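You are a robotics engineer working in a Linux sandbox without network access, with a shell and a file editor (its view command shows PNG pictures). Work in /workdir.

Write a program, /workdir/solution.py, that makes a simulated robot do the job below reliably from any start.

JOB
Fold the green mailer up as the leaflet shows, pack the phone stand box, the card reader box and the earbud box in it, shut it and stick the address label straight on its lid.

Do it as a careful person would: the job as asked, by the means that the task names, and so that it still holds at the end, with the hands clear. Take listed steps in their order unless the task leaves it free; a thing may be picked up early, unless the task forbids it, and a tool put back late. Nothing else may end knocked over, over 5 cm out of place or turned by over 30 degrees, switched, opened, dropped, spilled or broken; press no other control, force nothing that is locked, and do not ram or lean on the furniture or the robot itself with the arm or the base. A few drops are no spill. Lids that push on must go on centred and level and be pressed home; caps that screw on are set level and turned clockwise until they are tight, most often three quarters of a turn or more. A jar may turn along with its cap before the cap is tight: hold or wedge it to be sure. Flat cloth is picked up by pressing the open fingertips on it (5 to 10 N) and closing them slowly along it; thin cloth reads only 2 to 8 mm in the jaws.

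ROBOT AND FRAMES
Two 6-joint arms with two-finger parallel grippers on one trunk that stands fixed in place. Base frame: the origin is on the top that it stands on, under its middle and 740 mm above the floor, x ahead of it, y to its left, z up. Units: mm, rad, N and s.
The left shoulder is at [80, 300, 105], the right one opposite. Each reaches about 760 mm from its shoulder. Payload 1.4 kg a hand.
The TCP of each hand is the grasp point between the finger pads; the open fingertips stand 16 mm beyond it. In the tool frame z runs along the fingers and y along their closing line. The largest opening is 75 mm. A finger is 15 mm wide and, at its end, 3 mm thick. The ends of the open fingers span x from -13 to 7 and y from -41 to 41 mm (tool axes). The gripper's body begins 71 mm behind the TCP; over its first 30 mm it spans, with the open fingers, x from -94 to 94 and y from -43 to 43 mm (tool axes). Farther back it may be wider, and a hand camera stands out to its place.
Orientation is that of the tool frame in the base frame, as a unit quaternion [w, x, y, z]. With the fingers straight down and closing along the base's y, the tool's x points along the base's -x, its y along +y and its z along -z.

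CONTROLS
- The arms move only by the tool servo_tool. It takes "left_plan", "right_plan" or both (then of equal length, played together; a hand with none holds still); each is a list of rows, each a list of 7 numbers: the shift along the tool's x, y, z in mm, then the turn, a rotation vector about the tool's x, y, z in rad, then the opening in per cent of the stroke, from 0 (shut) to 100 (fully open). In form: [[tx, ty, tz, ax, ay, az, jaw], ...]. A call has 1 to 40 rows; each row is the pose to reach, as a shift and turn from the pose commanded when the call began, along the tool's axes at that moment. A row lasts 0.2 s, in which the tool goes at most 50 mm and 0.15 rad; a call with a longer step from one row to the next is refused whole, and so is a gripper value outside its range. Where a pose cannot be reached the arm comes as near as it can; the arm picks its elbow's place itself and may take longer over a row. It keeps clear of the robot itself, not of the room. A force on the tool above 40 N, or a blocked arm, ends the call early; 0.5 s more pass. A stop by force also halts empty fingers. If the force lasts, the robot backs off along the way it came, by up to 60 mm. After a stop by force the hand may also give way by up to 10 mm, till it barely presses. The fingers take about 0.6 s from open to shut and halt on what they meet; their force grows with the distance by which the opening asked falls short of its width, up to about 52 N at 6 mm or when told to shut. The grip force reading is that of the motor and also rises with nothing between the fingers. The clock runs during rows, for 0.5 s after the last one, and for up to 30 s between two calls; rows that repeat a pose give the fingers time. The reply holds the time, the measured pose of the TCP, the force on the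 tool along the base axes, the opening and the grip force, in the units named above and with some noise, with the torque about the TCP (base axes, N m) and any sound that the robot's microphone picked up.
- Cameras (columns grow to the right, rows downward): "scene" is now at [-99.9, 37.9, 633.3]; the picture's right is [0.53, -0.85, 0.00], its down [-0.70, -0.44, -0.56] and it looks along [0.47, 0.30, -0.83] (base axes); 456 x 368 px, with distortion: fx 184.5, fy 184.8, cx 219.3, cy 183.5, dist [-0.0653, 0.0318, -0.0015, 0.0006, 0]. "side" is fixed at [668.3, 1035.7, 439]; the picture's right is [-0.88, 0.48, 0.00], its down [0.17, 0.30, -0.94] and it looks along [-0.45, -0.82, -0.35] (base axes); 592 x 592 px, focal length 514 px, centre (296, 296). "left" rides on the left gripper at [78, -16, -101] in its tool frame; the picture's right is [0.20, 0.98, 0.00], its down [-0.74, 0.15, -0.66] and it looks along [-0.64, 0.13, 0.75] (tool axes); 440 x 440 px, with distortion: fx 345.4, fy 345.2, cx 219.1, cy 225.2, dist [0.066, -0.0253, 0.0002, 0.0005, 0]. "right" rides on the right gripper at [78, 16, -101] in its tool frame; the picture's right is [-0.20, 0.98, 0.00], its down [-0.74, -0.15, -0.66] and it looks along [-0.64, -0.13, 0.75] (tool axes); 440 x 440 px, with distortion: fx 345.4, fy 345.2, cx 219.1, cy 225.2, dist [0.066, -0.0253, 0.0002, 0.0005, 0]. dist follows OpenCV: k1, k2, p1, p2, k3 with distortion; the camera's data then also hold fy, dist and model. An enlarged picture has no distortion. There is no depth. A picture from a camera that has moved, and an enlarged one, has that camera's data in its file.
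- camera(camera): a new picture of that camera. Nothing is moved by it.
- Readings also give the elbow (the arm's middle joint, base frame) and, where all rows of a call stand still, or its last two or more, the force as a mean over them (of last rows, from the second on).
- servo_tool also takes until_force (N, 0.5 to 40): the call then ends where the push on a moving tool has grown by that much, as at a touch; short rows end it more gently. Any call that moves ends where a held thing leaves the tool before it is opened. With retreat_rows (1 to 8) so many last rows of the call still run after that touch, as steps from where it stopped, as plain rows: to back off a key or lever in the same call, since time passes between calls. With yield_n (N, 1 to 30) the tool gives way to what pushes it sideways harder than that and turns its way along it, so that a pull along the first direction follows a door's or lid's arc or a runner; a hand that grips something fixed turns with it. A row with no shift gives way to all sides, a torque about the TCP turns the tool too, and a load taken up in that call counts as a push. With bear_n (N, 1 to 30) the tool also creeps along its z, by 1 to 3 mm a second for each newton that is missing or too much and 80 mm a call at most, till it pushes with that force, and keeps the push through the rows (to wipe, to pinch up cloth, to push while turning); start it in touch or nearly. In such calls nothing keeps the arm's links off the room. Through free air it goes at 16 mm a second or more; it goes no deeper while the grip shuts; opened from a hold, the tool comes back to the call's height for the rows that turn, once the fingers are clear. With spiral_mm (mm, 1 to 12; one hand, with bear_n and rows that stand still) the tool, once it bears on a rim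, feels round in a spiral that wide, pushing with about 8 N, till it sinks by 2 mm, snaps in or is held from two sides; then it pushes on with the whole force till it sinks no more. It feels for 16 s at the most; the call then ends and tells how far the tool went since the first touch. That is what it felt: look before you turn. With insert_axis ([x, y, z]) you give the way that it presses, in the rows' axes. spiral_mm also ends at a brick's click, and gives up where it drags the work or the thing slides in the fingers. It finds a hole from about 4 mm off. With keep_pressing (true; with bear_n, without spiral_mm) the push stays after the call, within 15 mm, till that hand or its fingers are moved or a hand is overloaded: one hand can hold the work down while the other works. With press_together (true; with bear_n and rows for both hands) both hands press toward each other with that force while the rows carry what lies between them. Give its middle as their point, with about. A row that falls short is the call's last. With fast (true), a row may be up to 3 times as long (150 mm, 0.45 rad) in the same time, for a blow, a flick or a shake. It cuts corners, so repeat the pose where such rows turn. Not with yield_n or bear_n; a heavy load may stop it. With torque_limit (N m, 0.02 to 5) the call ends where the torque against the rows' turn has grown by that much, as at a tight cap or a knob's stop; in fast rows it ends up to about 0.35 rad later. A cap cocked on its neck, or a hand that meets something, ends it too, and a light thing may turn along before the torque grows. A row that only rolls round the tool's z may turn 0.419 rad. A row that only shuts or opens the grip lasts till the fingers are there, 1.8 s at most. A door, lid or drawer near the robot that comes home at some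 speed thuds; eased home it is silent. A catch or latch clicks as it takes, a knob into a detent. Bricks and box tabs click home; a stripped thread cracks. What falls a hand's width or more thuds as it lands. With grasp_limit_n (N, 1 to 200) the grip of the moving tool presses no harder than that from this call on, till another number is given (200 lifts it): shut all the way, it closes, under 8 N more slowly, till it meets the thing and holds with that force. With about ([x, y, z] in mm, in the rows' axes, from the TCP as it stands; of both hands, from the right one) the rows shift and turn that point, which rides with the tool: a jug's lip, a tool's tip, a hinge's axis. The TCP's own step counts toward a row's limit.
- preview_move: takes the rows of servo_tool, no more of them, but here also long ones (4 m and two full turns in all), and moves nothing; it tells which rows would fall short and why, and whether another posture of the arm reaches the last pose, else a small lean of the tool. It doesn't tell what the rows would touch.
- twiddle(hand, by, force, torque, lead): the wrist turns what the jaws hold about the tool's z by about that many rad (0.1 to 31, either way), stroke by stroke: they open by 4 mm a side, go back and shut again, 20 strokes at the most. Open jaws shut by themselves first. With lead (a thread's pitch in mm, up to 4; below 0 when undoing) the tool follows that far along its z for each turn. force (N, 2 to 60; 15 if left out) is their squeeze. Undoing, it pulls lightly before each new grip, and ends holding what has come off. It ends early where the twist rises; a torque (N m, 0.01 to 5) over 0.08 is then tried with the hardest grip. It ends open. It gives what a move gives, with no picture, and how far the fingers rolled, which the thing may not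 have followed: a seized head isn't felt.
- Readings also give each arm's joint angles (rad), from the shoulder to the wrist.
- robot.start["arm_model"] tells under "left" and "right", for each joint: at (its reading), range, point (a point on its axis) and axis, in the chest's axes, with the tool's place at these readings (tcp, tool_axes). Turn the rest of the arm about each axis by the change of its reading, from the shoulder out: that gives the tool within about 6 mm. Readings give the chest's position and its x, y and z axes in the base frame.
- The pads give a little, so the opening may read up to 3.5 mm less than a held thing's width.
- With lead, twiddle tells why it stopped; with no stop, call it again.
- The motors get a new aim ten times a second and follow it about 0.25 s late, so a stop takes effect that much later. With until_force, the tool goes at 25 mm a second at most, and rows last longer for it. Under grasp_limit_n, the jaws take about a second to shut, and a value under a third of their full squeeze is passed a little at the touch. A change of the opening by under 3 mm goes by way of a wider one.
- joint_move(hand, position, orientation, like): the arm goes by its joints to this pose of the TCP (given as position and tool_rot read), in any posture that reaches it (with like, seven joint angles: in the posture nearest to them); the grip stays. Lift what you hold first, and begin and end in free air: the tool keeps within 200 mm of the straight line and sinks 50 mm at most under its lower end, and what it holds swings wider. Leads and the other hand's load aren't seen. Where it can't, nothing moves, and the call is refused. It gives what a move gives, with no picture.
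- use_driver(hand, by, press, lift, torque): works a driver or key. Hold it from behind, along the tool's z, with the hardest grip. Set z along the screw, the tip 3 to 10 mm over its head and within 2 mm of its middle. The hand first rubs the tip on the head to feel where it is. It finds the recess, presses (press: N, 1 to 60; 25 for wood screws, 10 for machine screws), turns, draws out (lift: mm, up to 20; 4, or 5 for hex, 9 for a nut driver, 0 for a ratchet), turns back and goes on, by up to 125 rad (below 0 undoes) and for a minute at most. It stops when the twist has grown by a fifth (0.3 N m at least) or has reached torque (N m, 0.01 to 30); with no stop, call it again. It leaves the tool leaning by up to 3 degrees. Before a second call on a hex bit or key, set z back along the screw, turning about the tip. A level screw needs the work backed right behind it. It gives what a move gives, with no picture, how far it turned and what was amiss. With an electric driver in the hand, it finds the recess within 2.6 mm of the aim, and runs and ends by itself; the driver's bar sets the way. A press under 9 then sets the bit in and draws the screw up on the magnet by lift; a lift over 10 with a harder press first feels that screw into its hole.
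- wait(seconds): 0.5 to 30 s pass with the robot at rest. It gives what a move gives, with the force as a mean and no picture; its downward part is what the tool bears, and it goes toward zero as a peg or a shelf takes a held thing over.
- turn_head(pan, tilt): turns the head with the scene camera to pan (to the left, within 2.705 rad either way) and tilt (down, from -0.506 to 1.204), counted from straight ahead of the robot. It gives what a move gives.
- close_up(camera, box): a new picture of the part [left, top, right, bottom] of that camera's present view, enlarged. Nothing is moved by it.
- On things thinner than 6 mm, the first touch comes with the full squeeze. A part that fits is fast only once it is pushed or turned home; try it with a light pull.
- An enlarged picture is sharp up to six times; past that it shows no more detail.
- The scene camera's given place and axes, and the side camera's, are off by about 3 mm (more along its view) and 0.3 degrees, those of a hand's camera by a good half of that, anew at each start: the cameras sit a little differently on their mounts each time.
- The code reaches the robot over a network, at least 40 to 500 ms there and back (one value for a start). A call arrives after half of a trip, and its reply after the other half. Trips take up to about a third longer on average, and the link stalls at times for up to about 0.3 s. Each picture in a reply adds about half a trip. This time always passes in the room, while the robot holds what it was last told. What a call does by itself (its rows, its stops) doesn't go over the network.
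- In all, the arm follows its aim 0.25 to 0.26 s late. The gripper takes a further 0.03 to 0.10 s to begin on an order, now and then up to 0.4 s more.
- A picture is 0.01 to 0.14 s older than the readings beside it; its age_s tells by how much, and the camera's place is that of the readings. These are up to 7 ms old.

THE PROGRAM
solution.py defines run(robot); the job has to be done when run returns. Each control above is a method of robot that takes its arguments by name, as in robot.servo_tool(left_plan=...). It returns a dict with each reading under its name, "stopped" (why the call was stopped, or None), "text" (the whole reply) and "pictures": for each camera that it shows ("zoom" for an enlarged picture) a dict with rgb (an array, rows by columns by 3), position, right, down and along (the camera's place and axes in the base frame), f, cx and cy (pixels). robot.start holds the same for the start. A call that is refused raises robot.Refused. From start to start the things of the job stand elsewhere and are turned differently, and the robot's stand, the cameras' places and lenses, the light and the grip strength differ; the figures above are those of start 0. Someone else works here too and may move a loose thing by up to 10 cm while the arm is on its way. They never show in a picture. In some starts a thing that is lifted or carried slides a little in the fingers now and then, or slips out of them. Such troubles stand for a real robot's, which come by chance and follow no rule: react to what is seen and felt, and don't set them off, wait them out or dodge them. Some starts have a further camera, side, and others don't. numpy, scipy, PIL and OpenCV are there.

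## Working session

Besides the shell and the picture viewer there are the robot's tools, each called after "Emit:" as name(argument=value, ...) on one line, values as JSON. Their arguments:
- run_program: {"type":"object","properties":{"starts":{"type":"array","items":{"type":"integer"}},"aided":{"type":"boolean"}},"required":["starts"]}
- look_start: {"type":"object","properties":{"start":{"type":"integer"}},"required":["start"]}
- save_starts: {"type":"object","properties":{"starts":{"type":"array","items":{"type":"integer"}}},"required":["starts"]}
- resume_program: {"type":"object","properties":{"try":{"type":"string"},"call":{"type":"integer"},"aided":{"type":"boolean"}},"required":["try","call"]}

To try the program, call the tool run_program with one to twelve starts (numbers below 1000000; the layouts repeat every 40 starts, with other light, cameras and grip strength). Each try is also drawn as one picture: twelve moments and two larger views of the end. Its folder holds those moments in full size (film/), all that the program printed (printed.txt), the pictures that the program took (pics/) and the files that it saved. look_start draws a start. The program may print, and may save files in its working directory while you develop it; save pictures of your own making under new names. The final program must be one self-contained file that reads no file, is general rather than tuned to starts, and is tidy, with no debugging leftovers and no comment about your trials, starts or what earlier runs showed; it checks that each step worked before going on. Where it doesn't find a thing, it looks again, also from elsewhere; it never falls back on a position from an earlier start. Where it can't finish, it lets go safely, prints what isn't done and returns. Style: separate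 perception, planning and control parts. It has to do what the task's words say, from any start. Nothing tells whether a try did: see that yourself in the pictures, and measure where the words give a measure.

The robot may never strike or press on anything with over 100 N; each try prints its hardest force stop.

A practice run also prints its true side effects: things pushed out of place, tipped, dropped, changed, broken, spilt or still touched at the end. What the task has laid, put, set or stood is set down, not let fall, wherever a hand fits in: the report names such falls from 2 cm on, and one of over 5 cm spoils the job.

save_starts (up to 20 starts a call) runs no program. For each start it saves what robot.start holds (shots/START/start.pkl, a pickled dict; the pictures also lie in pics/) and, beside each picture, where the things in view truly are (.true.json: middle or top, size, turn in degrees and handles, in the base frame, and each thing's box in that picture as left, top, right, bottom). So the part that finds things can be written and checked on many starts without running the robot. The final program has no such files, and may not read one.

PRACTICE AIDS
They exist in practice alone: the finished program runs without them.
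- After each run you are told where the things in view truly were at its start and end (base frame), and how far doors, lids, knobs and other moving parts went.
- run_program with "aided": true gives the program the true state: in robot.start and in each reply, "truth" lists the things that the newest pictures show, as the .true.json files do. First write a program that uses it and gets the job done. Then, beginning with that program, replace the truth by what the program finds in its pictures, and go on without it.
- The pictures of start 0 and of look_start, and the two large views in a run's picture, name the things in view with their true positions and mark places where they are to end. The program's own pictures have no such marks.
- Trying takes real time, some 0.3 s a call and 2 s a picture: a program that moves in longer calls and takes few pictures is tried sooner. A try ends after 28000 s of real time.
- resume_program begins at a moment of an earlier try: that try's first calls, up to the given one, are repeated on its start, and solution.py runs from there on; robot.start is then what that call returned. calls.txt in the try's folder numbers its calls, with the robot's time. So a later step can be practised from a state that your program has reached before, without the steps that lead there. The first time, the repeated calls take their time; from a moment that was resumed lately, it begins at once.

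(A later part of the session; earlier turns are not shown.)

```bash
cd /workdir; cat dev/e.py; wc -l dev/p*.py solution.py; ls runs | tail -5
```

```text
def main(robot):
    c=(PX if 'PX' in globals() else X).get(robot,1)
    c.do('survey',c.survey)
    c.do('pf',c.lift,'front',45,tries=4)
    c.do('settle',c.settle_in)
    for t in '-+': c.do('pi'+t,c.lift,'inner'+t,20,tries=3)
    c.do('bend',c.stand_front)
    c.do('crease',c.lift_back)
    c.do('back',c.stand_back)
    for n in ('front ear-','back ear-','front ear+','back ear+'): c.do(n,c.turn_ear,n)
    c.do('curl-',c.curl,'-')
    if 'turn-' in c.done and 'roll-' not in c.done and 'PX' not in globals():
        c.arms.move({h:[Goal(shift(70*EZ)@c.arms[h].aim)] for h in HANDS},step=10)
        c.expect({'back':55,'outer+':11,'inner+':62,'front ear+':57,'back ear+':35,'front':85},3,flat_pose(287,60,np.radians(-30)),slip=2); c.look(); c.obs('roll')
        c.done.remove('curl+')
        for k in range(3):
            if c.angles['back ear+']<68: c.do('again%d'%k,c.turn_ear,'back ear+',tries=2,go_on=True)
    c.snapping=False
    c.do('roll-',c.lock_side,'-',tries=1)
    c.snapping=False
    if not c.robot.clicks: return
    c.robot.clicks=0
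    if c.angles['front ear+']<70: c.do('againf',c.turn_ear,'front ear+',tries=2,go_on=True)
    c.do('curl+',c.curl,'+')
    c.snapping=False
    c.do('roll+',c.lock_side,'+',tries=1)
    c.snapping=False
    if not c.robot.clicks: return
    for t in '+-': c.do('wing'+t,c.turn_wing,'wing'+t,tries=2,go_on=True)
    for n in ITEMS: c.do(n,c.pack,n,tries=2,go_on=True)
    c.do('tb',c.crease_lid,tries=1)
    c.do('present',c.present_feeder)
    c.snapping=110
    c.do('ti',c.shut_lid,tries=1)
    c.do('label',c.stick_label,tries=1)
   172 dev/p0_geom.py
   358 dev/p1_see.py
   173 dev/p1_v1.py
   288 dev/p1_v2.py
   136 dev/p2_arm.py
    86 dev/p2_old.py
   199 dev/p3_ctl.py
   431 dev/p4_plan.py
   671 dev/p5_moves.py
   252 dev/p5_old.py
   286 dev/p5_v2.py
   686 dev/p5_v3.py
   198 dev/p6_v2.py
   500 dev/p6_work.py
   369 dev/p7_eyes.py
   330 dev/p7_v1.py
   291 dev/p8_job.py
    50 dev/paper.py
  3321 solution.py
  8797 total
075_start25
076_start25
077_start25
078_start25
079_start25
```

```bash
cd /workdir; cat dev/p6_work.py
```

```text
# ----------------------------------------------------------------------------
# Control, part 2: carrying out plans
# ----------------------------------------------------------------------------

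SQUEEZE = 13
PALM = (7, 0, -71)


class Hands:
    """Takes the hands through free air and along the stations of a plan."""

    def __init__(self, arms, eyes):
        self.arms, self.eyes = arms, eyes
        self.room = Room({hand: arms[hand].kin for hand in HANDS}, np.eye(4), {})
        self.angles = {}
        self.rng = np.random.default_rng(0)
        self.holder = self.carrier = self.holding = None
        self.failures = 0  # of the step at hand

    def refresh(self):
        self.room.place, self.room.things, self.angles = self.eyes.place, self.eyes.solids(), self.eyes.angles

    def expect(self, *args, **more):
        self.eyes.expect(*args, **more)
        self.refresh()

    def glance(self, hand):
        """Lines a hand up with the mailer by its own camera, and by the head's if that shows too little."""
        was = self.room.place
        if not self.eyes.track(self.eyes.hand_view(hand)) or self.eyes.belief.met.sum() < 45:
            self.eyes.track(self.eyes.head_view(apply(was, (-50, 0, 40)), 230))
        self.refresh()
        distance, turn = gap(was, self.room.place)
        if distance + 150 * turn > 25:
            raise Trouble("the mailer has moved")

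    def balls(self, hand):
        arm = self.arms[hand]
        return coarse(arm_balls(arm.kin, arm.true_q, arm.opening))

    def check(self, why):
        if why:
            raise Trouble(why)

    def way(self, hand, start, goal, openings, solids, balls, load=None):
        """Rows that lead through free air from some true joint angles to others, or None."""
        kin = self.arms[hand].kin
        way = route(kin, start, goal, openings, solids, balls, self.rng, self.room.caution, load)
        return way and [(stop - kin.departure(stop - kin.errors[:6]), np.zeros(6), jaw if load is None else 0) for stop, jaw in way]

    def travel(self, *orders):
        """Takes the first of some orders for which the ways are free; each is a list of hand, true joint angles and opening."""
        solids = self.room.solids(self.angles)
        for legs in orders:
            now, ways = {hand: (self.arms[hand].true_q, self.arms[hand].opening) for hand in HANDS}, []
            for hand, q, opening in legs:
                balls = coarse(arm_balls(self.arms[other(hand)].kin, *now[other(hand)]))
                ways.append({hand: self.way(hand, now[hand][0], q, (now[hand][1], opening), solids, [balls])})
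                now[hand] = q, opening
                if not ways[-1][hand]:
                    break
            else:
                for way in ways:
                    self.pass_along(way, grasp_limit_n=200)
                return
        raise Trouble("there is no free way for the hands")

    def pass_along(self, way, **options):
        """Runs a way through free air, and sees that the hand ends where it leads."""
        self.check(self.arms.play(way, **options))
        for hand, rows in way.items():
            if self.arms[hand].regain():
                self.check(self.arms.play({hand: rows[-1:] * 2}))

    def leg(self, hand, station):
        return hand, self.arms[hand].kin.solve(self.room.place @ station.pose)[0], station.opening

    def legs_aside(self, hand, balls):
        """The leg that takes a hand clear of some balls, if it is not."""
        arm = self.arms[hand]
        if ball_clearance(arm_balls(arm.kin, arm.true_q[None], arm.opening), balls)[0] > 25:
            return []
        q = np.column_stack([*grid(np.linspace(-1.6, 0.6, 12), (-0.2, 0.1, 0.4), (0.9, 1.3), (0.6, 1.1), [np.pi / 2], [0.0])])
        centres = arm_balls(arm.kin, q, arm.opening)
        free = np.minimum(clearance(centres, self.room.solids(self.angles)) + 15, robot_clearance(arm.kin, centres, [*balls, self.balls(other(hand))]))
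        return [(hand, q[np.argmin(np.abs(q - arm.true_q) @ [3, 1, 1, 1, 1, 1] - free)], arm.jaw)]

    def make_way(self, hand, balls):
        self.travel(self.legs_aside(hand, balls))

    def passage(self, leg):
        """The balls that an arm passes through on the straight way to a leg's end, with room to spare."""
        arm = self.arms[leg[0]]
        return coarse(arm_balls(arm.kin, np.linspace(arm.true_q, leg[1], 6), arm.opening)) + [0, 0, 0, 15]

    def prepare(self, plan, force=PRESS):
        """Brings the hands to the start of a plan, the holder pressing."""
        work, idle = self.leg(plan.hand, plan.stations[0]), other(plan.hand)
        if plan.holder:
            hold = self.leg(idle, plan.holder[-1])
            self.travel(self.legs_aside(plan.hand, [self.passage(hold)]) + [hold, work], self.legs_aside(idle, [self.passage(work)]) + [work, hold])
            self.glance(idle)
            self.hold(idle, plan.holder, force)
        else:
            moving = [card_balls(s.place, s.angles) for s in plan.stations if s.place is not None]
            self.travel(self.legs_aside(idle, [self.passage(work), self.room.sweep(plan.hand, plan.stations), *moving]) + [work])

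    def goal(self, station, force=NO_FORCE, opening=None):
        return Goal(self.room.place_at(station) @ station.pose, station.opening if opening is None else opening, force, station.spot)

    def hold(self, hand, stations, force=PRESS):
        """Presses the mailer down, or takes it by an ear."""
        if stations[-2].tag == "astride":
            self.take_hold(hand, stations[-2], stations[-3], "ear")
            self.carrier, force = None, 0.0
        else:
            self.press(hand, self.room.place @ stations[-2].pose, force)
        self.holder, self.holding = hand, force
        self.trace(hand, stations[0], 0, 0)

    def let_go(self):
        hand, self.holder = self.holder, None
        if hand and self.arms[hand].opening > 0.8:
            self.arms.move({hand: [Goal(), Goal(opening=30), Goal(self.arms[hand].aim @ shift(-45 * EZ))]}, step=15)
        elif hand:
            self.arms.move({hand: [Goal(force=-EZ * self.holding / 3), Goal(shift(14 * EZ) @ self.arms[hand].aim)]}, step=15)

    def take_hold(self, hand, astride, grip, what):
        """Goes astride a panel and shuts the fingers on it."""
        self.follow(hand, [astride])
        self.carrier = hand
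        self.step(hand, [self.goal(grip, opening=8), self.goal(grip, opening=0)], step=2, hold=3, grasp_limit_n=200)
        self.trace(hand, grip, 0, 0)
        if not 0.8 < self.arms[hand].opening < 8:
            raise Trouble(f"the {what} was not gripped")

    def come_free(self):
        """After trouble: lets go of the mailer where it is and draws the hands back along their fingers."""
        self.let_go()
        hand, self.carrier = self.carrier, None
        if hand:
            self.arms.move({hand: [Goal(opening=45)]}, hold=3, grasp_limit_n=200)
        for hand in HANDS:
            arm = self.arms[hand]
            if arm.tip[2] < 75:
                self.arms.move({hand: [Goal(shift(-60 * arm.aim[:3, 2]) @ arm.aim)]}, step=12)

    def try_step(self, hand, goals, **options):
        """Moves the working hand; the holding hand leans against its push. Returns None, or why the move ended early."""
        paths = {hand: goals}
        if self.holder:
            paths[self.holder] = [Goal(force=-EZ * self.holding - 0.5 * goal.force * [1, 1, 0]) for goal in goals]
        return self.arms.move(paths, **options)

    def step(self, hand, goals, **options):
        self.check(self.try_step(hand, goals, **options))

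    def follow(self, hand, stations, most=18.0):
        """Goes along stations, pushing as hard as it takes where they say so. Returns that force and what it lacks, mm."""
        arm, effort, lag = self.arms[hand], 0.0, 0.0
        for station in stations:
            if station.push is None:
                effort = 0.0
                self.step(hand, [self.goal(station)], step=12 if station.touch and station.tag != "near" else 25)
                if station.tag == "near":
                    self.glance(hand)
                    self.step(hand, [self.goal(station)])
                    self.arms.settle([hand])
                self.trace(hand, station, effort, 0)
                continue
            push, effort = self.room.place[:3, :3] @ station.push, max(effort, 3.0 * bool(station.grip and station.push[2] > 0.2))
            for _ in range(4 if station is stations[-1] else 2):
                goal = self.goal(station, effort * push)
                self.step(hand, [goal], step=10)
                lag = (apply(goal.pose, station.spot) - apply(arm.pose, station.spot)) @ push
                self.trace(hand, station, effort, lag)
                if abs(lag) > 1:
                    effort = np.clip(effort + 0.9 * lag / max(push @ arm.softness(station.spot) @ push, 0.8), 0, most)
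                if abs(lag) < (1.5 if station is stations[-1] else 6):
                    break
        return effort, lag

    def trace(self, hand, station, effort, lag):
        pass

    def press(self, hand, T, force, spot=(1, 0, TIP)):
        """Sets the tool down at about a pose and presses there. Gives the pose at the height that it was found."""
        self.step(hand, [Goal(shift(4 * EZ) @ T), Goal(shift(-5 * EZ) @ T)], step=4, hold=1)
        height = (apply(self.arms[hand].pose, spot) - apply(T, spot))[2]
        self.trace(hand, Station(T[None], 0, {}, spot=spot, tag="feel"), force, height)
        T = shift(height * EZ) @ T
        self.step(hand, [Goal(T, force=-force * t * EZ, spot=spot) for t in (0.6, 1)])
        return T

    def transfer(self, plan, name):
        """Carries a box from where the hand's camera finds it. Gives the pose in which it was set down."""
        hand, arm = plan.hand, self.arms[plan.hand]
        above, take, lifted, over, near, put, off = plan.stations
        place = self.room.place
        self.prepare(plan)
        source, box = self.find_again(hand, name) @ place, self.room.things[name]
        held, solids = inv(source @ take.pose), self.room.solids(self.angles)
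        del solids[name]
        ends = arm.kin.solve(np.array([source @ lifted.pose, place @ over.pose]))[0]
        way = self.way(hand, *ends, [box.size[1]] * 2, solids, [self.balls(other(hand))], apply(held, box.corners))
        if not way:
            raise Trouble(f"there is no free way for the {name}")
        self.step(hand, [Goal(shift(22 * EZ) @ source @ take.pose)])
        self.arms.settle([hand], tolerance=2)
        self.step(hand, [Goal(source @ take.pose)], step=12)
        self.step(hand, [Goal(opening=0)], hold=2, grasp_limit_n=35)
        if abs(arm.opening - box.size[1]) > 5:
            self.step(hand, [Goal(opening=take.opening), Goal(source @ above.pose)], grasp_limit_n=200)
            raise Trouble(f"the {name} was missed")
        self.step(hand, [Goal(source @ lifted.pose)])
        if self.arms.play({hand: way}) and abs(arm.opening - box.size[1]) > 5:
            raise Trouble(f"the {name} slipped from the hand")
        self.arms.move({hand: [Goal(place @ over.pose), Goal(place @ near.pose)]}, step=20)
        self.arms.settle([hand])
        self.arms.move({hand: [Goal(place @ put.pose)]}, step=10)
        self.step(hand, [Goal(opening=put.opening)], hold=1, grasp_limit_n=200)
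        self.step(hand, [Goal(place @ off.pose)], step=15)
        return place @ put.pose @ held @ box.pose

    def find_again(self, hand, name):
        """Finds a box with a hand's camera. Gives how it lies moved from where it was thought to be."""
        was = flat_pose(*self.eyes.belief[name])
        found = self.eyes.find_box(self.eyes.hand_view(hand), name)
        self.refresh()
        now = flat_pose(*self.eyes.belief[name])
        if not found or np.dot(gap(was, now), (1, 60)) > 30:
            raise Trouble(f"the {name} is not where it was")
        return now @ inv(was)

    def drag(self, plan, name):
        """Draws a box along with the fingertips on its top."""
        hand, (_, down, *along, off) = plan.hand, plan.stations
        self.prepare(plan)
        start = shift(apply(self.find_again(hand, name), self.room.things[name].middle) - self.room.things[name].middle) @ self.room.place
        self.step(hand, [Goal(shift(12 * EZ) @ start @ down.pose)])
        self.arms.settle([hand], tolerance=2)
        start = self.press(hand, start @ down.pose, 7) @ inv(down.pose)
        pull = 3 * unit((start @ along[-1].pose - start @ down.pose)[:3, 3])
        self.step(hand, [Goal(start @ each.pose, force=pull - 7 * EZ) for each in along], step=12, hold=1)
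        self.trace(hand, along[-1], 0, 0)
        self.step(hand, [Goal(start @ along[-1].pose), Goal(start @ off.pose)], step=12)
        self.eyes.belief.put(name, [*off.things[name].pose[:2, 3], yaw_of(off.things[name].pose)], [12, 12, 0.3])

    def shove(self, plan):
        """Pushes the feeder along."""
        hand, (_, *pushes, off) = plan.hand, plan.stations
        self.prepare(plan)
        self.arms.settle([hand], tolerance=2)
        self.follow(hand, pushes, 28)
        self.step(hand, [self.goal(pushes[-1]), self.goal(off)], step=10)
        self.eyes.belief.put("label", [*off.things["label"].pose[:2, 3], yaw_of(off.things["label"].pose)], [10, 10, 0.15])

    def take_wall(self, plan):
        """Grips the front wall, which stands it upright."""
        hand, (above, astride, grip) = plan.hand, plan.stations[:3]
        self.prepare(Plan(0, hand, plan.stations))
        self.glance(hand)
        self.take_hold(hand, astride, grip, "front wall")

    def free_wall(self, plan, grip, off, above):
        self.step(plan.hand, [self.goal(grip, opening=8), self.goal(off)], step=2)
        self.step(plan.hand, [self.goal(above)])
        self.carrier = None

    def carry(self, hand, stations):
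        self.step(hand, [self.goal(s, opening=0) for s in stations], step=14, turn=0.06, holding=True)
        self.trace(hand, stations[-1], 0, 0)

    def slide(self, plan):
        """Moves the mailer by its front wall."""
        self.take_wall(plan)
        self.carry(plan.hand, plan.stations[3:-2])
        self.arms.settle([plan.hand], tolerance=2)
        self.free_wall(plan, *plan.stations[-3:])
        self.expect({"front": min(self.angles["front"] + 9, 90)}, 7, plan.stations[-1].place, slip=4)

    def bend_front(self, plan, seconds):
        """Folds the front wall far over in the fingers and holds it so, that it may stay upright."""
        self.take_wall(plan)
        over, hand = plan.stations[3:-2], plan.hand
        self.carry(hand, over[:-1])
        self.arms.settle([hand], tries=2)
        self.arms.wait(seconds)
        self.trace(hand, over[-2], 0, 0)
        self.carry(hand, over[-2::-1] + over[-1:])
        self.free_wall(plan, *plan.stations[-3:])
        self.expect({"front": 90, "front ear+": -18, "front ear-": -18}, 8, slip=4)

    def crease_back(self, plan, seconds):
        """Lifts the floor by the front wall while the other hand pins the back wall to the table."""
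        hand, place = plan.hand, self.room.place
        self.take_wall(plan)
        self.room.place, self.angles = place, plan.stations[2].angles
        self.travel([self.leg(other(hand), plan.holder[-1])])
        self.hold(other(hand), plan.holder)
        up, down = ([s for s in plan.stations if s.tag == tag] for tag in ("up", "down"))
        self.carry(hand, up)
        self.arms.wait(seconds)
        self.trace(hand, up[-1], 0, 0)
        self.carry(hand, down[:1])
        self.let_go()
        self.room.place, self.angles = down[0].place, down[0].angles
        self.make_way(other(hand), [self.room.sweep(hand, down), *[card_balls(s.place, s.angles) for s in down]])
        self.room.place = place
        self.carry(hand, down[1:])
        self.free_wall(plan, *plan.stations[-3:])
        self.expect({"back": down[0].angles["back"]}, 10, slip=6)

    def pinch(self, plan, name, wanted):
        """Pinches a flap up, again and again till it should rest at the angle wanted."""
        hand, arm = plan.hand, self.arms[plan.hand]
        self.prepare(plan)
        _, near, _, down, *lift = plan.stations
        self.follow(hand, [near])
        first, length = -1 if lift[-1].pose[2, 1] > 0 else 1, FLAPS[name][0]
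        axis, most = self.room.place[:3, :3] @ PANELS[name].axis, np.degrees(gap(down.pose, lift[-1].pose)[1])
        nudge = (0, 3, 5, -2)[self.failures % 4] * outward(name)
        T, corners = self.room.place @ shift(nudge) @ down.pose, tip_corners(down.opening, first)
        inner = corners[apply(T, corners)[:, 2] < apply(T, corners)[:, 2].min() + 1].mean(0)
        middle = inner * [1, 0, 1]
        seated = self.press(hand, turn_about(apply(T, inner), -axis * CARD / down.opening) @ T, PRESS, middle)
        seated = turn_about(apply(seated, middle), axis * (rotvec(arm.pose[:3, :3] @ seated[:3, :3].T) @ axis)) @ seated
        rest, held = self.angles.get(name, 0) + self.angles.get("top" + name[-1], 0), True
        pivot = by_crease = apply(seated, inner)

        def rolled(angle, width, opening=None, share=1.0, press=PRESS):
            """The hand rolled about the inner fingertip, which bears that share more of the push than the outer one."""
            spot = inner + first * (width - down.opening) / 2 * EY
            T = turn_about(pivot, axis * np.radians(angle)) @ seated
            return Goal(shift(pivot - apply(T, spot)) @ T, opening, -press * EZ, middle + (spot - middle) * share)

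        def holds(goals, squeeze, **options):
            why = self.arms.move({hand: goals}, turn=0.1, grasp_limit_n=squeeze, **options)
            if why: print("   ", why[:90])
            self.trace(hand, down, 0, np.degrees(rotvec(arm.pose[:3, :3] @ seated[:3, :3].T) @ axis))
            return not why and arm.opening > (42 if rest < 10 else 8)

        for _ in range(4):
            reach, flat, roll = length * np.cos(np.radians(rest)), rest < 10, 3
            held = holds([rolled(3 * t, reach + 3, 0, t) for t in [0, 0, 0, *np.linspace(0, 1, 28 if flat else 6)]], 7)
            if held and flat:
                held = holds([rolled(a, arm.opening, share=t) for a, t in ((1.5, 0.5), (0, 0), (-1, -0.3))], 7, hold=3)
                pivot = pivot * EZ + apply(arm.pose, inner + first * (arm.opening + 2 - down.opening) / 2 * EY) * [1, 1, 0]
                held = held and holds([rolled(a, arm.opening + 2, share=t) for a, t in ((-1, -0.3), (-1, -0.3), (0, 0.3), (1, 1))], SQUEEZE)
            if held:
                roll = most
                held = holds([rolled(a, arm.opening + 2) for a in np.linspace(4, most, 13)], SQUEEZE if flat else 11, hold=6)
            if held:
                rest = max(rest, rest_after(most - 10 + np.degrees(np.arccos(min((arm.opening + 5.5) / length, 1)))))
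            self.arms.move({hand: [rolled(roll, FULL, FULL, press=PRESS / 2), rolled(3, FULL, press=0)]}, step=6, turn=0.1, grasp_limit_n=200)
            if not held or rest >= wanted:
                break
            pivot = by_crease - 2 * self.room.place[:3, :3] @ outward(name)
            self.step(hand, [Goal(shift(5 * EZ) @ arm.aim), Goal(shift(5 * EZ) @ rolled(3, FULL).pose), rolled(0, FULL, share=0, press=0)])
        self.step(hand, [Goal(shift(-65 * arm.aim[:3, 2]) @ arm.aim)], step=12)
        self.expect({name: rest}, 8 if held else 30, slip=4)

    def fold(self, plan, seconds, name, rest):
        """Pushes a panel along a plan, holds it there for a while, and eases it back to where it rests."""
        self.prepare(plan)
        effort, lag = self.follow(plan.hand, plan.stations[1:])
        if seconds:
            self.arms.wait(seconds)
        self.trace(plan.hand, plan.stations[-1], effort, lag)
        pushes = [s for s in plan.stations if s.push is not None][::-1]
        last = next((s for s in pushes if s.angles[name] < rest - 5), pushes[-1])
        back = pushes[1:pushes.index(last) + 1]
        R = self.room.place[:3, :3]
        goals = [self.goal(s, R @ s.push * effort * 0.7 * max(0, s.angles[name] - rest) / (pushes[0].angles[name] - rest)) for s in back]
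        self.step(plan.hand, goals + [Goal(shift(-8 * R @ last.push) @ self.room.place @ last.pose)], step=14)
        self.let_go()
        self.expect({name: rest}, 10, slip=4)

    def bend_tuck(self, plan):
        """Creases the tuck flap in the fingers."""
        hand, (above, astride, grip, *bending, loose, off) = plan.hand, plan.stations
        self.prepare(plan, 15)
        self.glance(hand)
        self.take_hold(hand, astride, grip, "tuck flap")
        self.carry(hand, bending[:4])
        self.carry(hand, bending[4:])
        self.step(hand, [self.goal(loose)], hold=1)
        self.step(hand, [self.goal(off)])
        self.carrier = None
        self.let_go()
        self.expect({name: off.angles.get(name, 0) for name in ("lid", "tuck")}, 8, slip=4)

    def tuck_in(self, plan, seconds):
        """Shuts the lid with the tuck flap inside the front wall, and holds it shut for a while."""
        hand, (near, *led, shut, off) = plan.hand, plan.stations
        self.prepare(plan)
        self.follow(hand, [near])
        for station in led:
            force = -EZ * np.interp(station.angles["lid"], (0, 12, 42, 71), (2, 5, 4, 1))
            self.step(hand, [self.goal(station, force)], step=8, turn=0.08)
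            self.trace(hand, station, 0, 0)
        self.step(hand, [self.goal(shut), self.goal(shut, -4 * EZ)], step=6, hold=2)
        self.arms.wait(seconds)
        self.trace(hand, shut, 0, 0)
        self.step(hand, [self.goal(shut), self.goal(off)], step=8)
        self.expect(SHUT, 5, slip=6)

    def take_label(self, plan):
        """Peels the label off the feeder. Tells whether it came."""
        hand, arm, source = plan.hand, self.arms[plan.hand], self.room.place @ label_source(self.room)
        self.prepare(Plan(0, hand, plan.stations))
        self.eyes.fit(self.eyes.hand_view(hand), "label")
        self.refresh()
        for station in plan.stations[:5]:
            station.pose = label_source(self.room) @ inv(source) @ self.room.place @ station.pose
        above, under, take, peeling, peeled = plan.stations[:5]
        self.step(hand, [self.goal(above)])
        self.arms.settle([hand])
        self.step(hand, [self.goal(under)], step=10)
        self.arms.settle([hand])
        self.step(hand, [self.goal(take, opening=16), self.goal(take)], step=3, hold=3, grasp_limit_n=200)
        self.trace(hand, take, 0, 0)
        self.step(hand, [self.goal(peeling)], step=3, hold=2)
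        self.trace(hand, peeling, 0, 0)
        if apply(arm.aim, (0, 0, TIP))[2] - arm.tip[2] > 10:
            self.step(hand, [self.goal(take), self.goal(under), self.goal(above)], step=5)
            return False
        self.step(hand, [self.goal(peeled)], step=8)
        self.trace(hand, peeled, 0, 0)
        return True

    def lay_label(self, plan):
        """Lays the label on the lid, and draws the finger from under it while the other hand holds it down."""
        hand, arm, (over, *laying, loose, drawn, off) = plan.hand, self.arms[plan.hand], plan.stations[5:]
        leg = self.leg(hand, over)
        load = apply(inv(plan.stations[2].pose) @ label_source(self.room), [(x, y, z) for x, y in rectangle(110, 102) for z in (0, -50)])
        self.make_way(other(hand), [self.room.sweep(hand, [over, *laying]), self.passage(leg) + [0, 0, 0, 50]])
        way = self.way(hand, arm.true_q, leg[1], (0, 0), self.room.solids(self.angles), [self.balls(other(hand))], load)
        if not way:
            raise Trouble("there is no free way for the label")
        self.check(self.arms.play({hand: way}))
        self.step(hand, [self.goal(laying[0])])
        self.arms.settle([hand])
        self.trace(hand, over, 0, 0)
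        for station in laying[1:]:
            self.step(hand, [self.goal(station)], step=5)
            self.trace(hand, station, 0, 0)
        self.travel([self.leg(other(hand), plan.holder[-1])])
        self.hold(other(hand), plan.holder, 10)
        for station in (loose, drawn, off):
            self.step(hand, [self.goal(station)], step=5)
            self.trace(hand, station, 0, 0)
        self.let_go()

    def seat_tabs(self, hand, T, axis, clicks):
        """Presses a rolled wall down with the palm and rocks the hand, which draws the tabs slowly to and fro across their slots."""
        arm, effort, tilt = self.arms[hand], 20.0, 0

        def rock():
            rocked = turn_about(apply(T, PALM), axis * np.radians(tilt)) @ T
            self.try_step(hand, [Goal(rocked, 15, -effort * EZ, PALM)], step=3, turn=0.008, hold=3, grasp_limit_n=200)
            self.trace(hand, Station((inv(self.room.place) @ T)[None], 0, {}, tag="squeeze"), effort, tilt)
            return self.arms.clicks > clicks

        for force, tilts in ((24, (4, 8)), (24, (4, 0, -3)), (29, (1, 5, 9, 12)), (29, (8, 4, 0, -4)), (33, (1, 6, 11, 14)), (21, (9, 4, -1, -6))):
            for _ in range(6):
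                if rock():
                    return
                if abs(arm.force[2] - force) < 3:
                    break
                effort = np.clip(effort + np.clip(1.3 * (force - arm.force[2]), -12, 16), 10, 110)
            for tilt in tilts:
                if rock():
                    return

    def roll(self, plan, tag):
        """Rolls an inner wall over and down. Tells whether its tabs clicked."""
        hand, (*rolling, squeeze, _, loose, off) = plan.hand, plan.stations
        self.prepare(plan)
        self.follow(hand, rolling[:3], 5)
        if not self.holding:
            down = plan.holder[0]
            self.holding = down.press
            self.check(self.arms.move({self.holder: [self.goal(down, -share * down.press * EZ, 0) for share in (0.5, 1)]}, step=5, turn=0.06, hold=2))
            self.trace(self.holder, down, 0, 0)
        clicks = self.arms.clicks
        self.follow(hand, rolling[3:], 12)
        self.step(hand, [self.goal(squeeze), Goal(opening=0)], step=4, hold=3, grasp_limit_n=14)
        self.trace(hand, squeeze, 0, 0)
        self.seat_tabs(hand, shift(-12 * EZ) @ self.goal(squeeze).pose, SIDES[tag] * self.room.place[:3, 0], clicks)
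        self.step(hand, [Goal(opening=loose.opening), self.goal(loose)], hold=1)
        self.step(hand, [self.goal(off)])
        self.let_go()
        locked = self.arms.clicks > clicks
        shape = side_at(self.angles, tag, *((90, 180) if locked else (75, 100)))
        self.expect({name: angle for name, angle in shape.items() if name[-1] == tag and "wing" not in name}, 2 if locked else 12, slip=6)
        self.expect({name: max(self.angles[name], 84 if locked else 70) for name in ("front", "back")}, 4 if locked else 10)
        return locked
```

Emit:
resume_program(try="058_start25", call=501, aided=true)

```text
start 25: the program ran to its end; ended at 1107 s after 56 calls; force stops 0; side effects: order right back ear is still touched; order left inner is still touched; order left roll is still touched; picture: runs/080_start25/film.png
truly, at the start (base frame, mm): green mailer middle [312.0, 292.0, 2.0], turned 55.0 degrees; phone stand box middle [265.0, -29.0, 9.0], turned -42.0 degrees; green mailer inside top [309.0, 295.0, 3.0], turned 55.0 degrees; card reader box middle [85.0, 73.0, 9.0], turned 162.0 degrees; earbud box middle [311.0, -148.0, 10.0], turned -135.0 degrees; address label middle [118.0, 618.0, 75.0], turned 120.0 degrees; green mailer front wall middle [389.0, 239.0, 2.0], turned to 0.0 degrees (shut 90.0, open 0.0); green mailer right front ear middle [461.0, 344.0, 2.0], turned to -0.0 degrees (shut 90.0, open 0.0); green mailer right outer wall middle [390.0, 404.0, 2.0], turned to 0.0 degrees (shut 90.0, open 0.0); green mailer right wall top middle [411.0, 433.0, 2.0], turned to 0.0 degrees (shut 90.0, open 0.0); green mailer right inner wall middle [431.0, 462.0, 2.0], turned to 0.0 degrees (shut 90.0, open 0.0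); green mailer back wall middle [235.0, 346.0, 2.0], turned to -0.0 degrees (shut 90.0, open 0.0); green mailer right back ear middle [309.0, 450.0, 2.0], turned to 0.0 degrees (shut 90.0, open 0.0); green mailer left front ear middle [316.0, 135.0, 2.0], turned to -0.0 degrees (shut 90.0, open 0.0); green mailer left outer wall middle [235.0, 181.0, 2.0], turned to 0.0 degrees (shut 90.0, open 0.0); green mailer left wall top middle [214.0, 151.0, 2.0], turned to 0.0 degrees (shut 90.0, open 0.0)
truly, at the end (base frame, mm): green mailer middle [305.0, -31.0, 2.0], turned -72.0 degrees; phone stand box middle [273.0, 644.0, 9.0], turned 44.0 degrees; green mailer inside top [309.0, -29.0, 3.0], turned -72.0 degrees; card reader box middle [277.0, -325.0, 9.0], turned 179.0 degrees; earbud box middle [369.0, 717.0, 10.0], turned -45.0 degrees; address label middle [118.0, 618.0, 75.0], turned 120.0 degrees; green mailer left outer wall middle [273.0, 67.0, 34.0], turned to 90.3 degrees (shut 90.0, open 0.0); green mailer left inner wall middle [276.0, 59.0, 39.0], turned to 122.0 degrees (shut 90.0, open 0.0); green mailer right back ear middle [369.0, -118.0, 32.0], turned to 84.2 degrees (shut 90.0, open 0.0); green mailer left back ear middle [306.0, 75.0, 32.0], turned to 89.9 degrees (shut 90.0, open 0.0); green mailer left wall top middle [274.0, 65.0, 69.0], turned to 51.9 degrees (shut 90.0, open 0.0); green mailer left front ear middle [240.0, 53.0, 35.0], turned to 90.0 degrees (shut 90.0, open 0.0); green mailer right outer wall middle [347.0, -159.0, 8.0], turned to 10.7 degrees (shut 90.0, open 0.0); green mailer right front ear middle [302.0, -153.0, 34.0], turned to 56.2 degrees (shut 90.0, open 0.0); green mailer right wall top middle [358.0, -193.0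, 14.0], turned to 2.2 degrees (shut 90.0, open 0.0); green mailer right inner wall middle [362.0, -204.0, 46.0], turned to 61.6 degrees (shut 90.0, open 0.0)
truly, parts that move: green mailer front wall turns from 90 (shut) to 0 (open) degrees: 0 at the start, 0 to 89.7 on the way, 85.8 at the end; green mailer right front ear turns from 90 (shut) to 0 (open) degrees: -0 at the start, -0 to 56.9 on the way, 56.2 at the end; green mailer right outer wall turns from 90 (shut) to 0 (open) degrees: 0 at the start, 0 to 11.9 on the way, 10.7 at the end; green mailer right wall top turns from 90 (shut) to 0 (open) degrees: 0 at the start, 0 to 2.2 on the way, 2.2 at the end; green mailer right inner wall turns from 90 (shut) to 0 (open) degrees: 0 at the start, 0 to 62 on the way, 61.6 at the end; green mailer back wall turns from 90 (shut) to 0 (open) degrees: -0 at the start, -0 to 62.7 on the way, 62.7 at the end; green mailer right back ear turns from 90 (shut) to 0 (open) degrees: 0 at the start, 0 to 137.4 on the way, 84.2 at the end; green mailer left front ear turns from 90 (shut) to 0 (open) degrees: -0 at the start, -0 to 90.2 on the way, 90 at the end
TypeError("'NoneType' object is not subscriptable")
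```

```bash
cd /workdir; cat runs/080_start25/log.txt | cut -c1-260 | tail -60; ls runs/080_start25
```

```text
t0 986.4
resumed /workdir/runs/058_start25/ck_turn-_990.1.pkl
   see69 scene True 275/334 err [0 1] 0.0 t0 1.7s
  TRUE front=85 back=55 fe+=57 be+=35 outer+=12 top+=2 inner+=62 fe-=87 inner-=22
PLAN left 1.9 b-33 d64 -> b-98 d64 hold [-1.  0.]b135 d51
   see70 right True 25/26 err [0 2] 0.0 t0 0.2s
   see71 scene True 220/268 err [0 2] 0.1 t0 0.3s
  feel -1.0
  down [ 1 -1  3] e [ 2 -2 -5] f0 l0.0 w0.0 g44 [ 1  2 15] M[0 2] y-0 t0 be+=35
   [-55 146  27] e [-1  3  0] f0 l2.5 w0.0 g45 [-4  1  0] M[0 2] y-0 t0 be+=49
   [-40 135  35] e [2 2 0] f1 l0.6 w0.0 g44 [-4  0  0] M[0 2] y-0 t0 back=58 be+=62
   [-32 120  40] e [3 2 0] f1 l1.0 w0.0 g43 [-3 -1  0] M[0 2] y-0 t0 back=60 be+=79
   [-30 101  41] e [-1  0 -1] f1 l-0.3 w0.0 g44 [4 2 0] M[0 2] y-0 t0 back=60 be+=99
   [-29  80  39] e [ 1 -1 -1] f1 l-0.4 w0.0 g44 [5 4 1] M[0 2] y-0 t0 back=60 be+=118
   [-38  66  34] e [ 1  2 -1] f1 l1.2 w0.0 g44 [6 2 0] M[0 2] y-0 t0 back=60 be+=137
   [-37  65  34] e [ 2  1 -1] f2 l1.2 w0.0 g44 [3 1 0] M[0 2] y-0 t0 back=60 be+=137
   see72 left True 57/63 err [1 2] -0.5 t0 0.2s
   see73 scene True 216/268 err [1 2] 0.0 t0 0.2s
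DONE again0 call 523 t=1028 [287.  63.] -30 front=86 back=59 fe+=58 be+=76 outer+=11 inner+=63 fe-=85 be-=87 outer-=51 top-=3 inner-=22
PLAN left 0.1 b90 d78 -> b90 d78 
   see74 left True 77/112 err [1 2] 0.0 t0 6.5s backe+=88~1(81)
  astride [60 25 30] e [-1  0  2] f0 l0.0 w30.0 g0 [-1  1  2] M[ 0 -2] y-0 t0 be+=81
  grip [63 25 28] e [2 0 0] f0 l0.0 w2.2 g57 [-2  1  3] M[ 1 -1] y-0 t0 front=90 be+=81 outer+=5
  slide [  41 -136   29] e [ -21 -161    1] f0 l0.0 w2.2 g57 [ 7 -3  2] M[ 63 -73] y-38 t0 front=89 back=63 be+=81 outer+=6
   see75 left True 85/110 err [-3  0] 0.3 t0 0.6s
   see76 scene True 143/200 err [-1  1] -0.1 t0 1.5s
PLAN left 1.1 b153 d33 -> b180 d42 hold [-49. 103.]b-171 d69
   see77 right True 49/65 err [-1  1] -0.2 t0 1.9s
  astride [-49 102  51] e [-1 -1  0] f0 l0.0 w30.0 g0 [0 1 1] M[-1  1] y0 t0 be+=81
  grip [-50 101  51] e [-2 -1  0] f0 l0.0 w2.1 g57 [-4 -1  4] M[-1  0] y-1 t0 be+=85
  down [-50 101  51] e [-25  -1  13] f0 l0.0 w2.1 g57 [-4 -1  4] M[-1  0] y-1 t0 be+=85 outer-=53 top-=2 inner-=22
   see78 left True 23/38 err [-1  0] 0.8 t0 0.8s
   see79 scene True 226/299 err [0 0] 0.5 t0 0.8s
  near [ -24 -173   79] e [0 0 0] f0 l0.0 w27.1 g0 [1 2 1] M[-2  0] y-0 t0 be+=85
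   [ -20 -152   83] e [4 5 1] f3 l-5.4 w27.1 g0 [-1 -3 -3] M[-2  0] y-0 t0 be+=85 outer-=57
   [ -24 -116   97] e [ 0  1 -2] f1 l-1.3 w27.1 g0 [-2 -4 -2] M[-3  0] y-0 t0 be+=85 outer-=81
  down [-24 104  35] e [ 2  1 -4] f0 l0.0 w2.1 g57 [ 5  1 13] M[-1  1] y-1 t0 be+=84 fe-=88 outer-=80 top-=2 inner-=22 wing-=-3
   [-29 -93  93] e [-5 -7 -2] f0 l2.8 w37.7 g0 [-1 -8  1] M[-1  1] y-1 t0 be+=84 outer+=2 fe-=90 outer-=90 top-=8 inner-=36 wing-=-6
   [-31 -76  89] e [-7 -1  3] f3 l3.4 w46.9 g0 [ 0 -4  4] M[-1  1] y-1 t0 be+=84 outer+=3 fe-=90 outer-=90 top-=13 inner-=57 wing-=-5
   [-29 -68  75] e [-5  0  2] f6 l2.3 w46.9 g1 [ 1 -3  4] M[-1  1] y-1 t0 be+=84 outer+=6 fe-=90 outer-=90 top-=13 inner-=84 wing-=-3
   [-27 -69  61] e [-3 -2  0] f7 l-0.8 w41.8 g1 [-4 -1  2] M[-1  1] y-1 t0 be+=84 fe-=90 outer-=90 top-=14 inner-=104
   [-26 -74  49] e [-2 -3 -2] f7 l-3.7 w35.4 g2 [-2 -2  2] M[-1  1] y-1 t0 be+=84 fe-=90 outer-=90 top-=14 inner-=123
   [-26 -81  42] e [-2 -4 -2] f5 l-4.2 w26.4 g1 [-2 -2  1] M[-1  1] y-1 t0 be+=84 fe-=90 be-=90 outer-=90 top-=13 inner-=139
  STOP stopped in row 1 (left hand): the held thing left the tool; the comman
   [-26 -87  39] e [-2 -1  1] f4 l-0.8 w17.7 g2 [0 3 1] M[-1  1] y-1 t0 be+=84 fe-=90 outer-=90 top-=35 inner-=129
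  squeeze [-26 -93  37] e [-2  1  3] f0 l0.0 w14.7 g9 [-2 -4  3] M[-1  1] y-1 t0 be+=84 fe-=90 outer-=90 top-=40 inner-=128
Traceback (most recent call last):
  File "solution.py", line 2800, in rock
    self.trace(hand, Station((inv(self.room.place) @ T)[None], 0, {}, tag="squeeze"), effort, tilt)
    ~~~~~~~~~~^^^^^^^^^^^^^^^^^^^^^^^^^^^^^^^^^^^^^^^^^^^^^^^^^^^^^^^^^^^^^^^^^^^^^^^^^^^^^^^^^^^^^
  File "solution.py", line 3273, in trace
    m=R.tr.get('green mailer'); err=apply(B@a.pose,st.spot)-apply(st.pose,st.spot)
                                                            ~~~~~^^^^^^^^^^^^^^^^^
  File "solution.py", line 51, in apply
    return np.asarray(points, float) @ T[:3, :3].T + T[:3, 3]
                                       ~^^^^^^^^
TypeError: 'NoneType' object is not subscriptable
calls.txt
ck_again0_1028.2.pkl
film
film.png
log.txt
pics
printed.txt
s24_roll.png
s25_headroll.png
solution.py
v069.pkl
v070.pkl
v071.pkl
v072.pkl
v073.pkl
v074.pkl
v075.pkl
v076.pkl
v077.pkl
v078.pkl
v079.pkl
```

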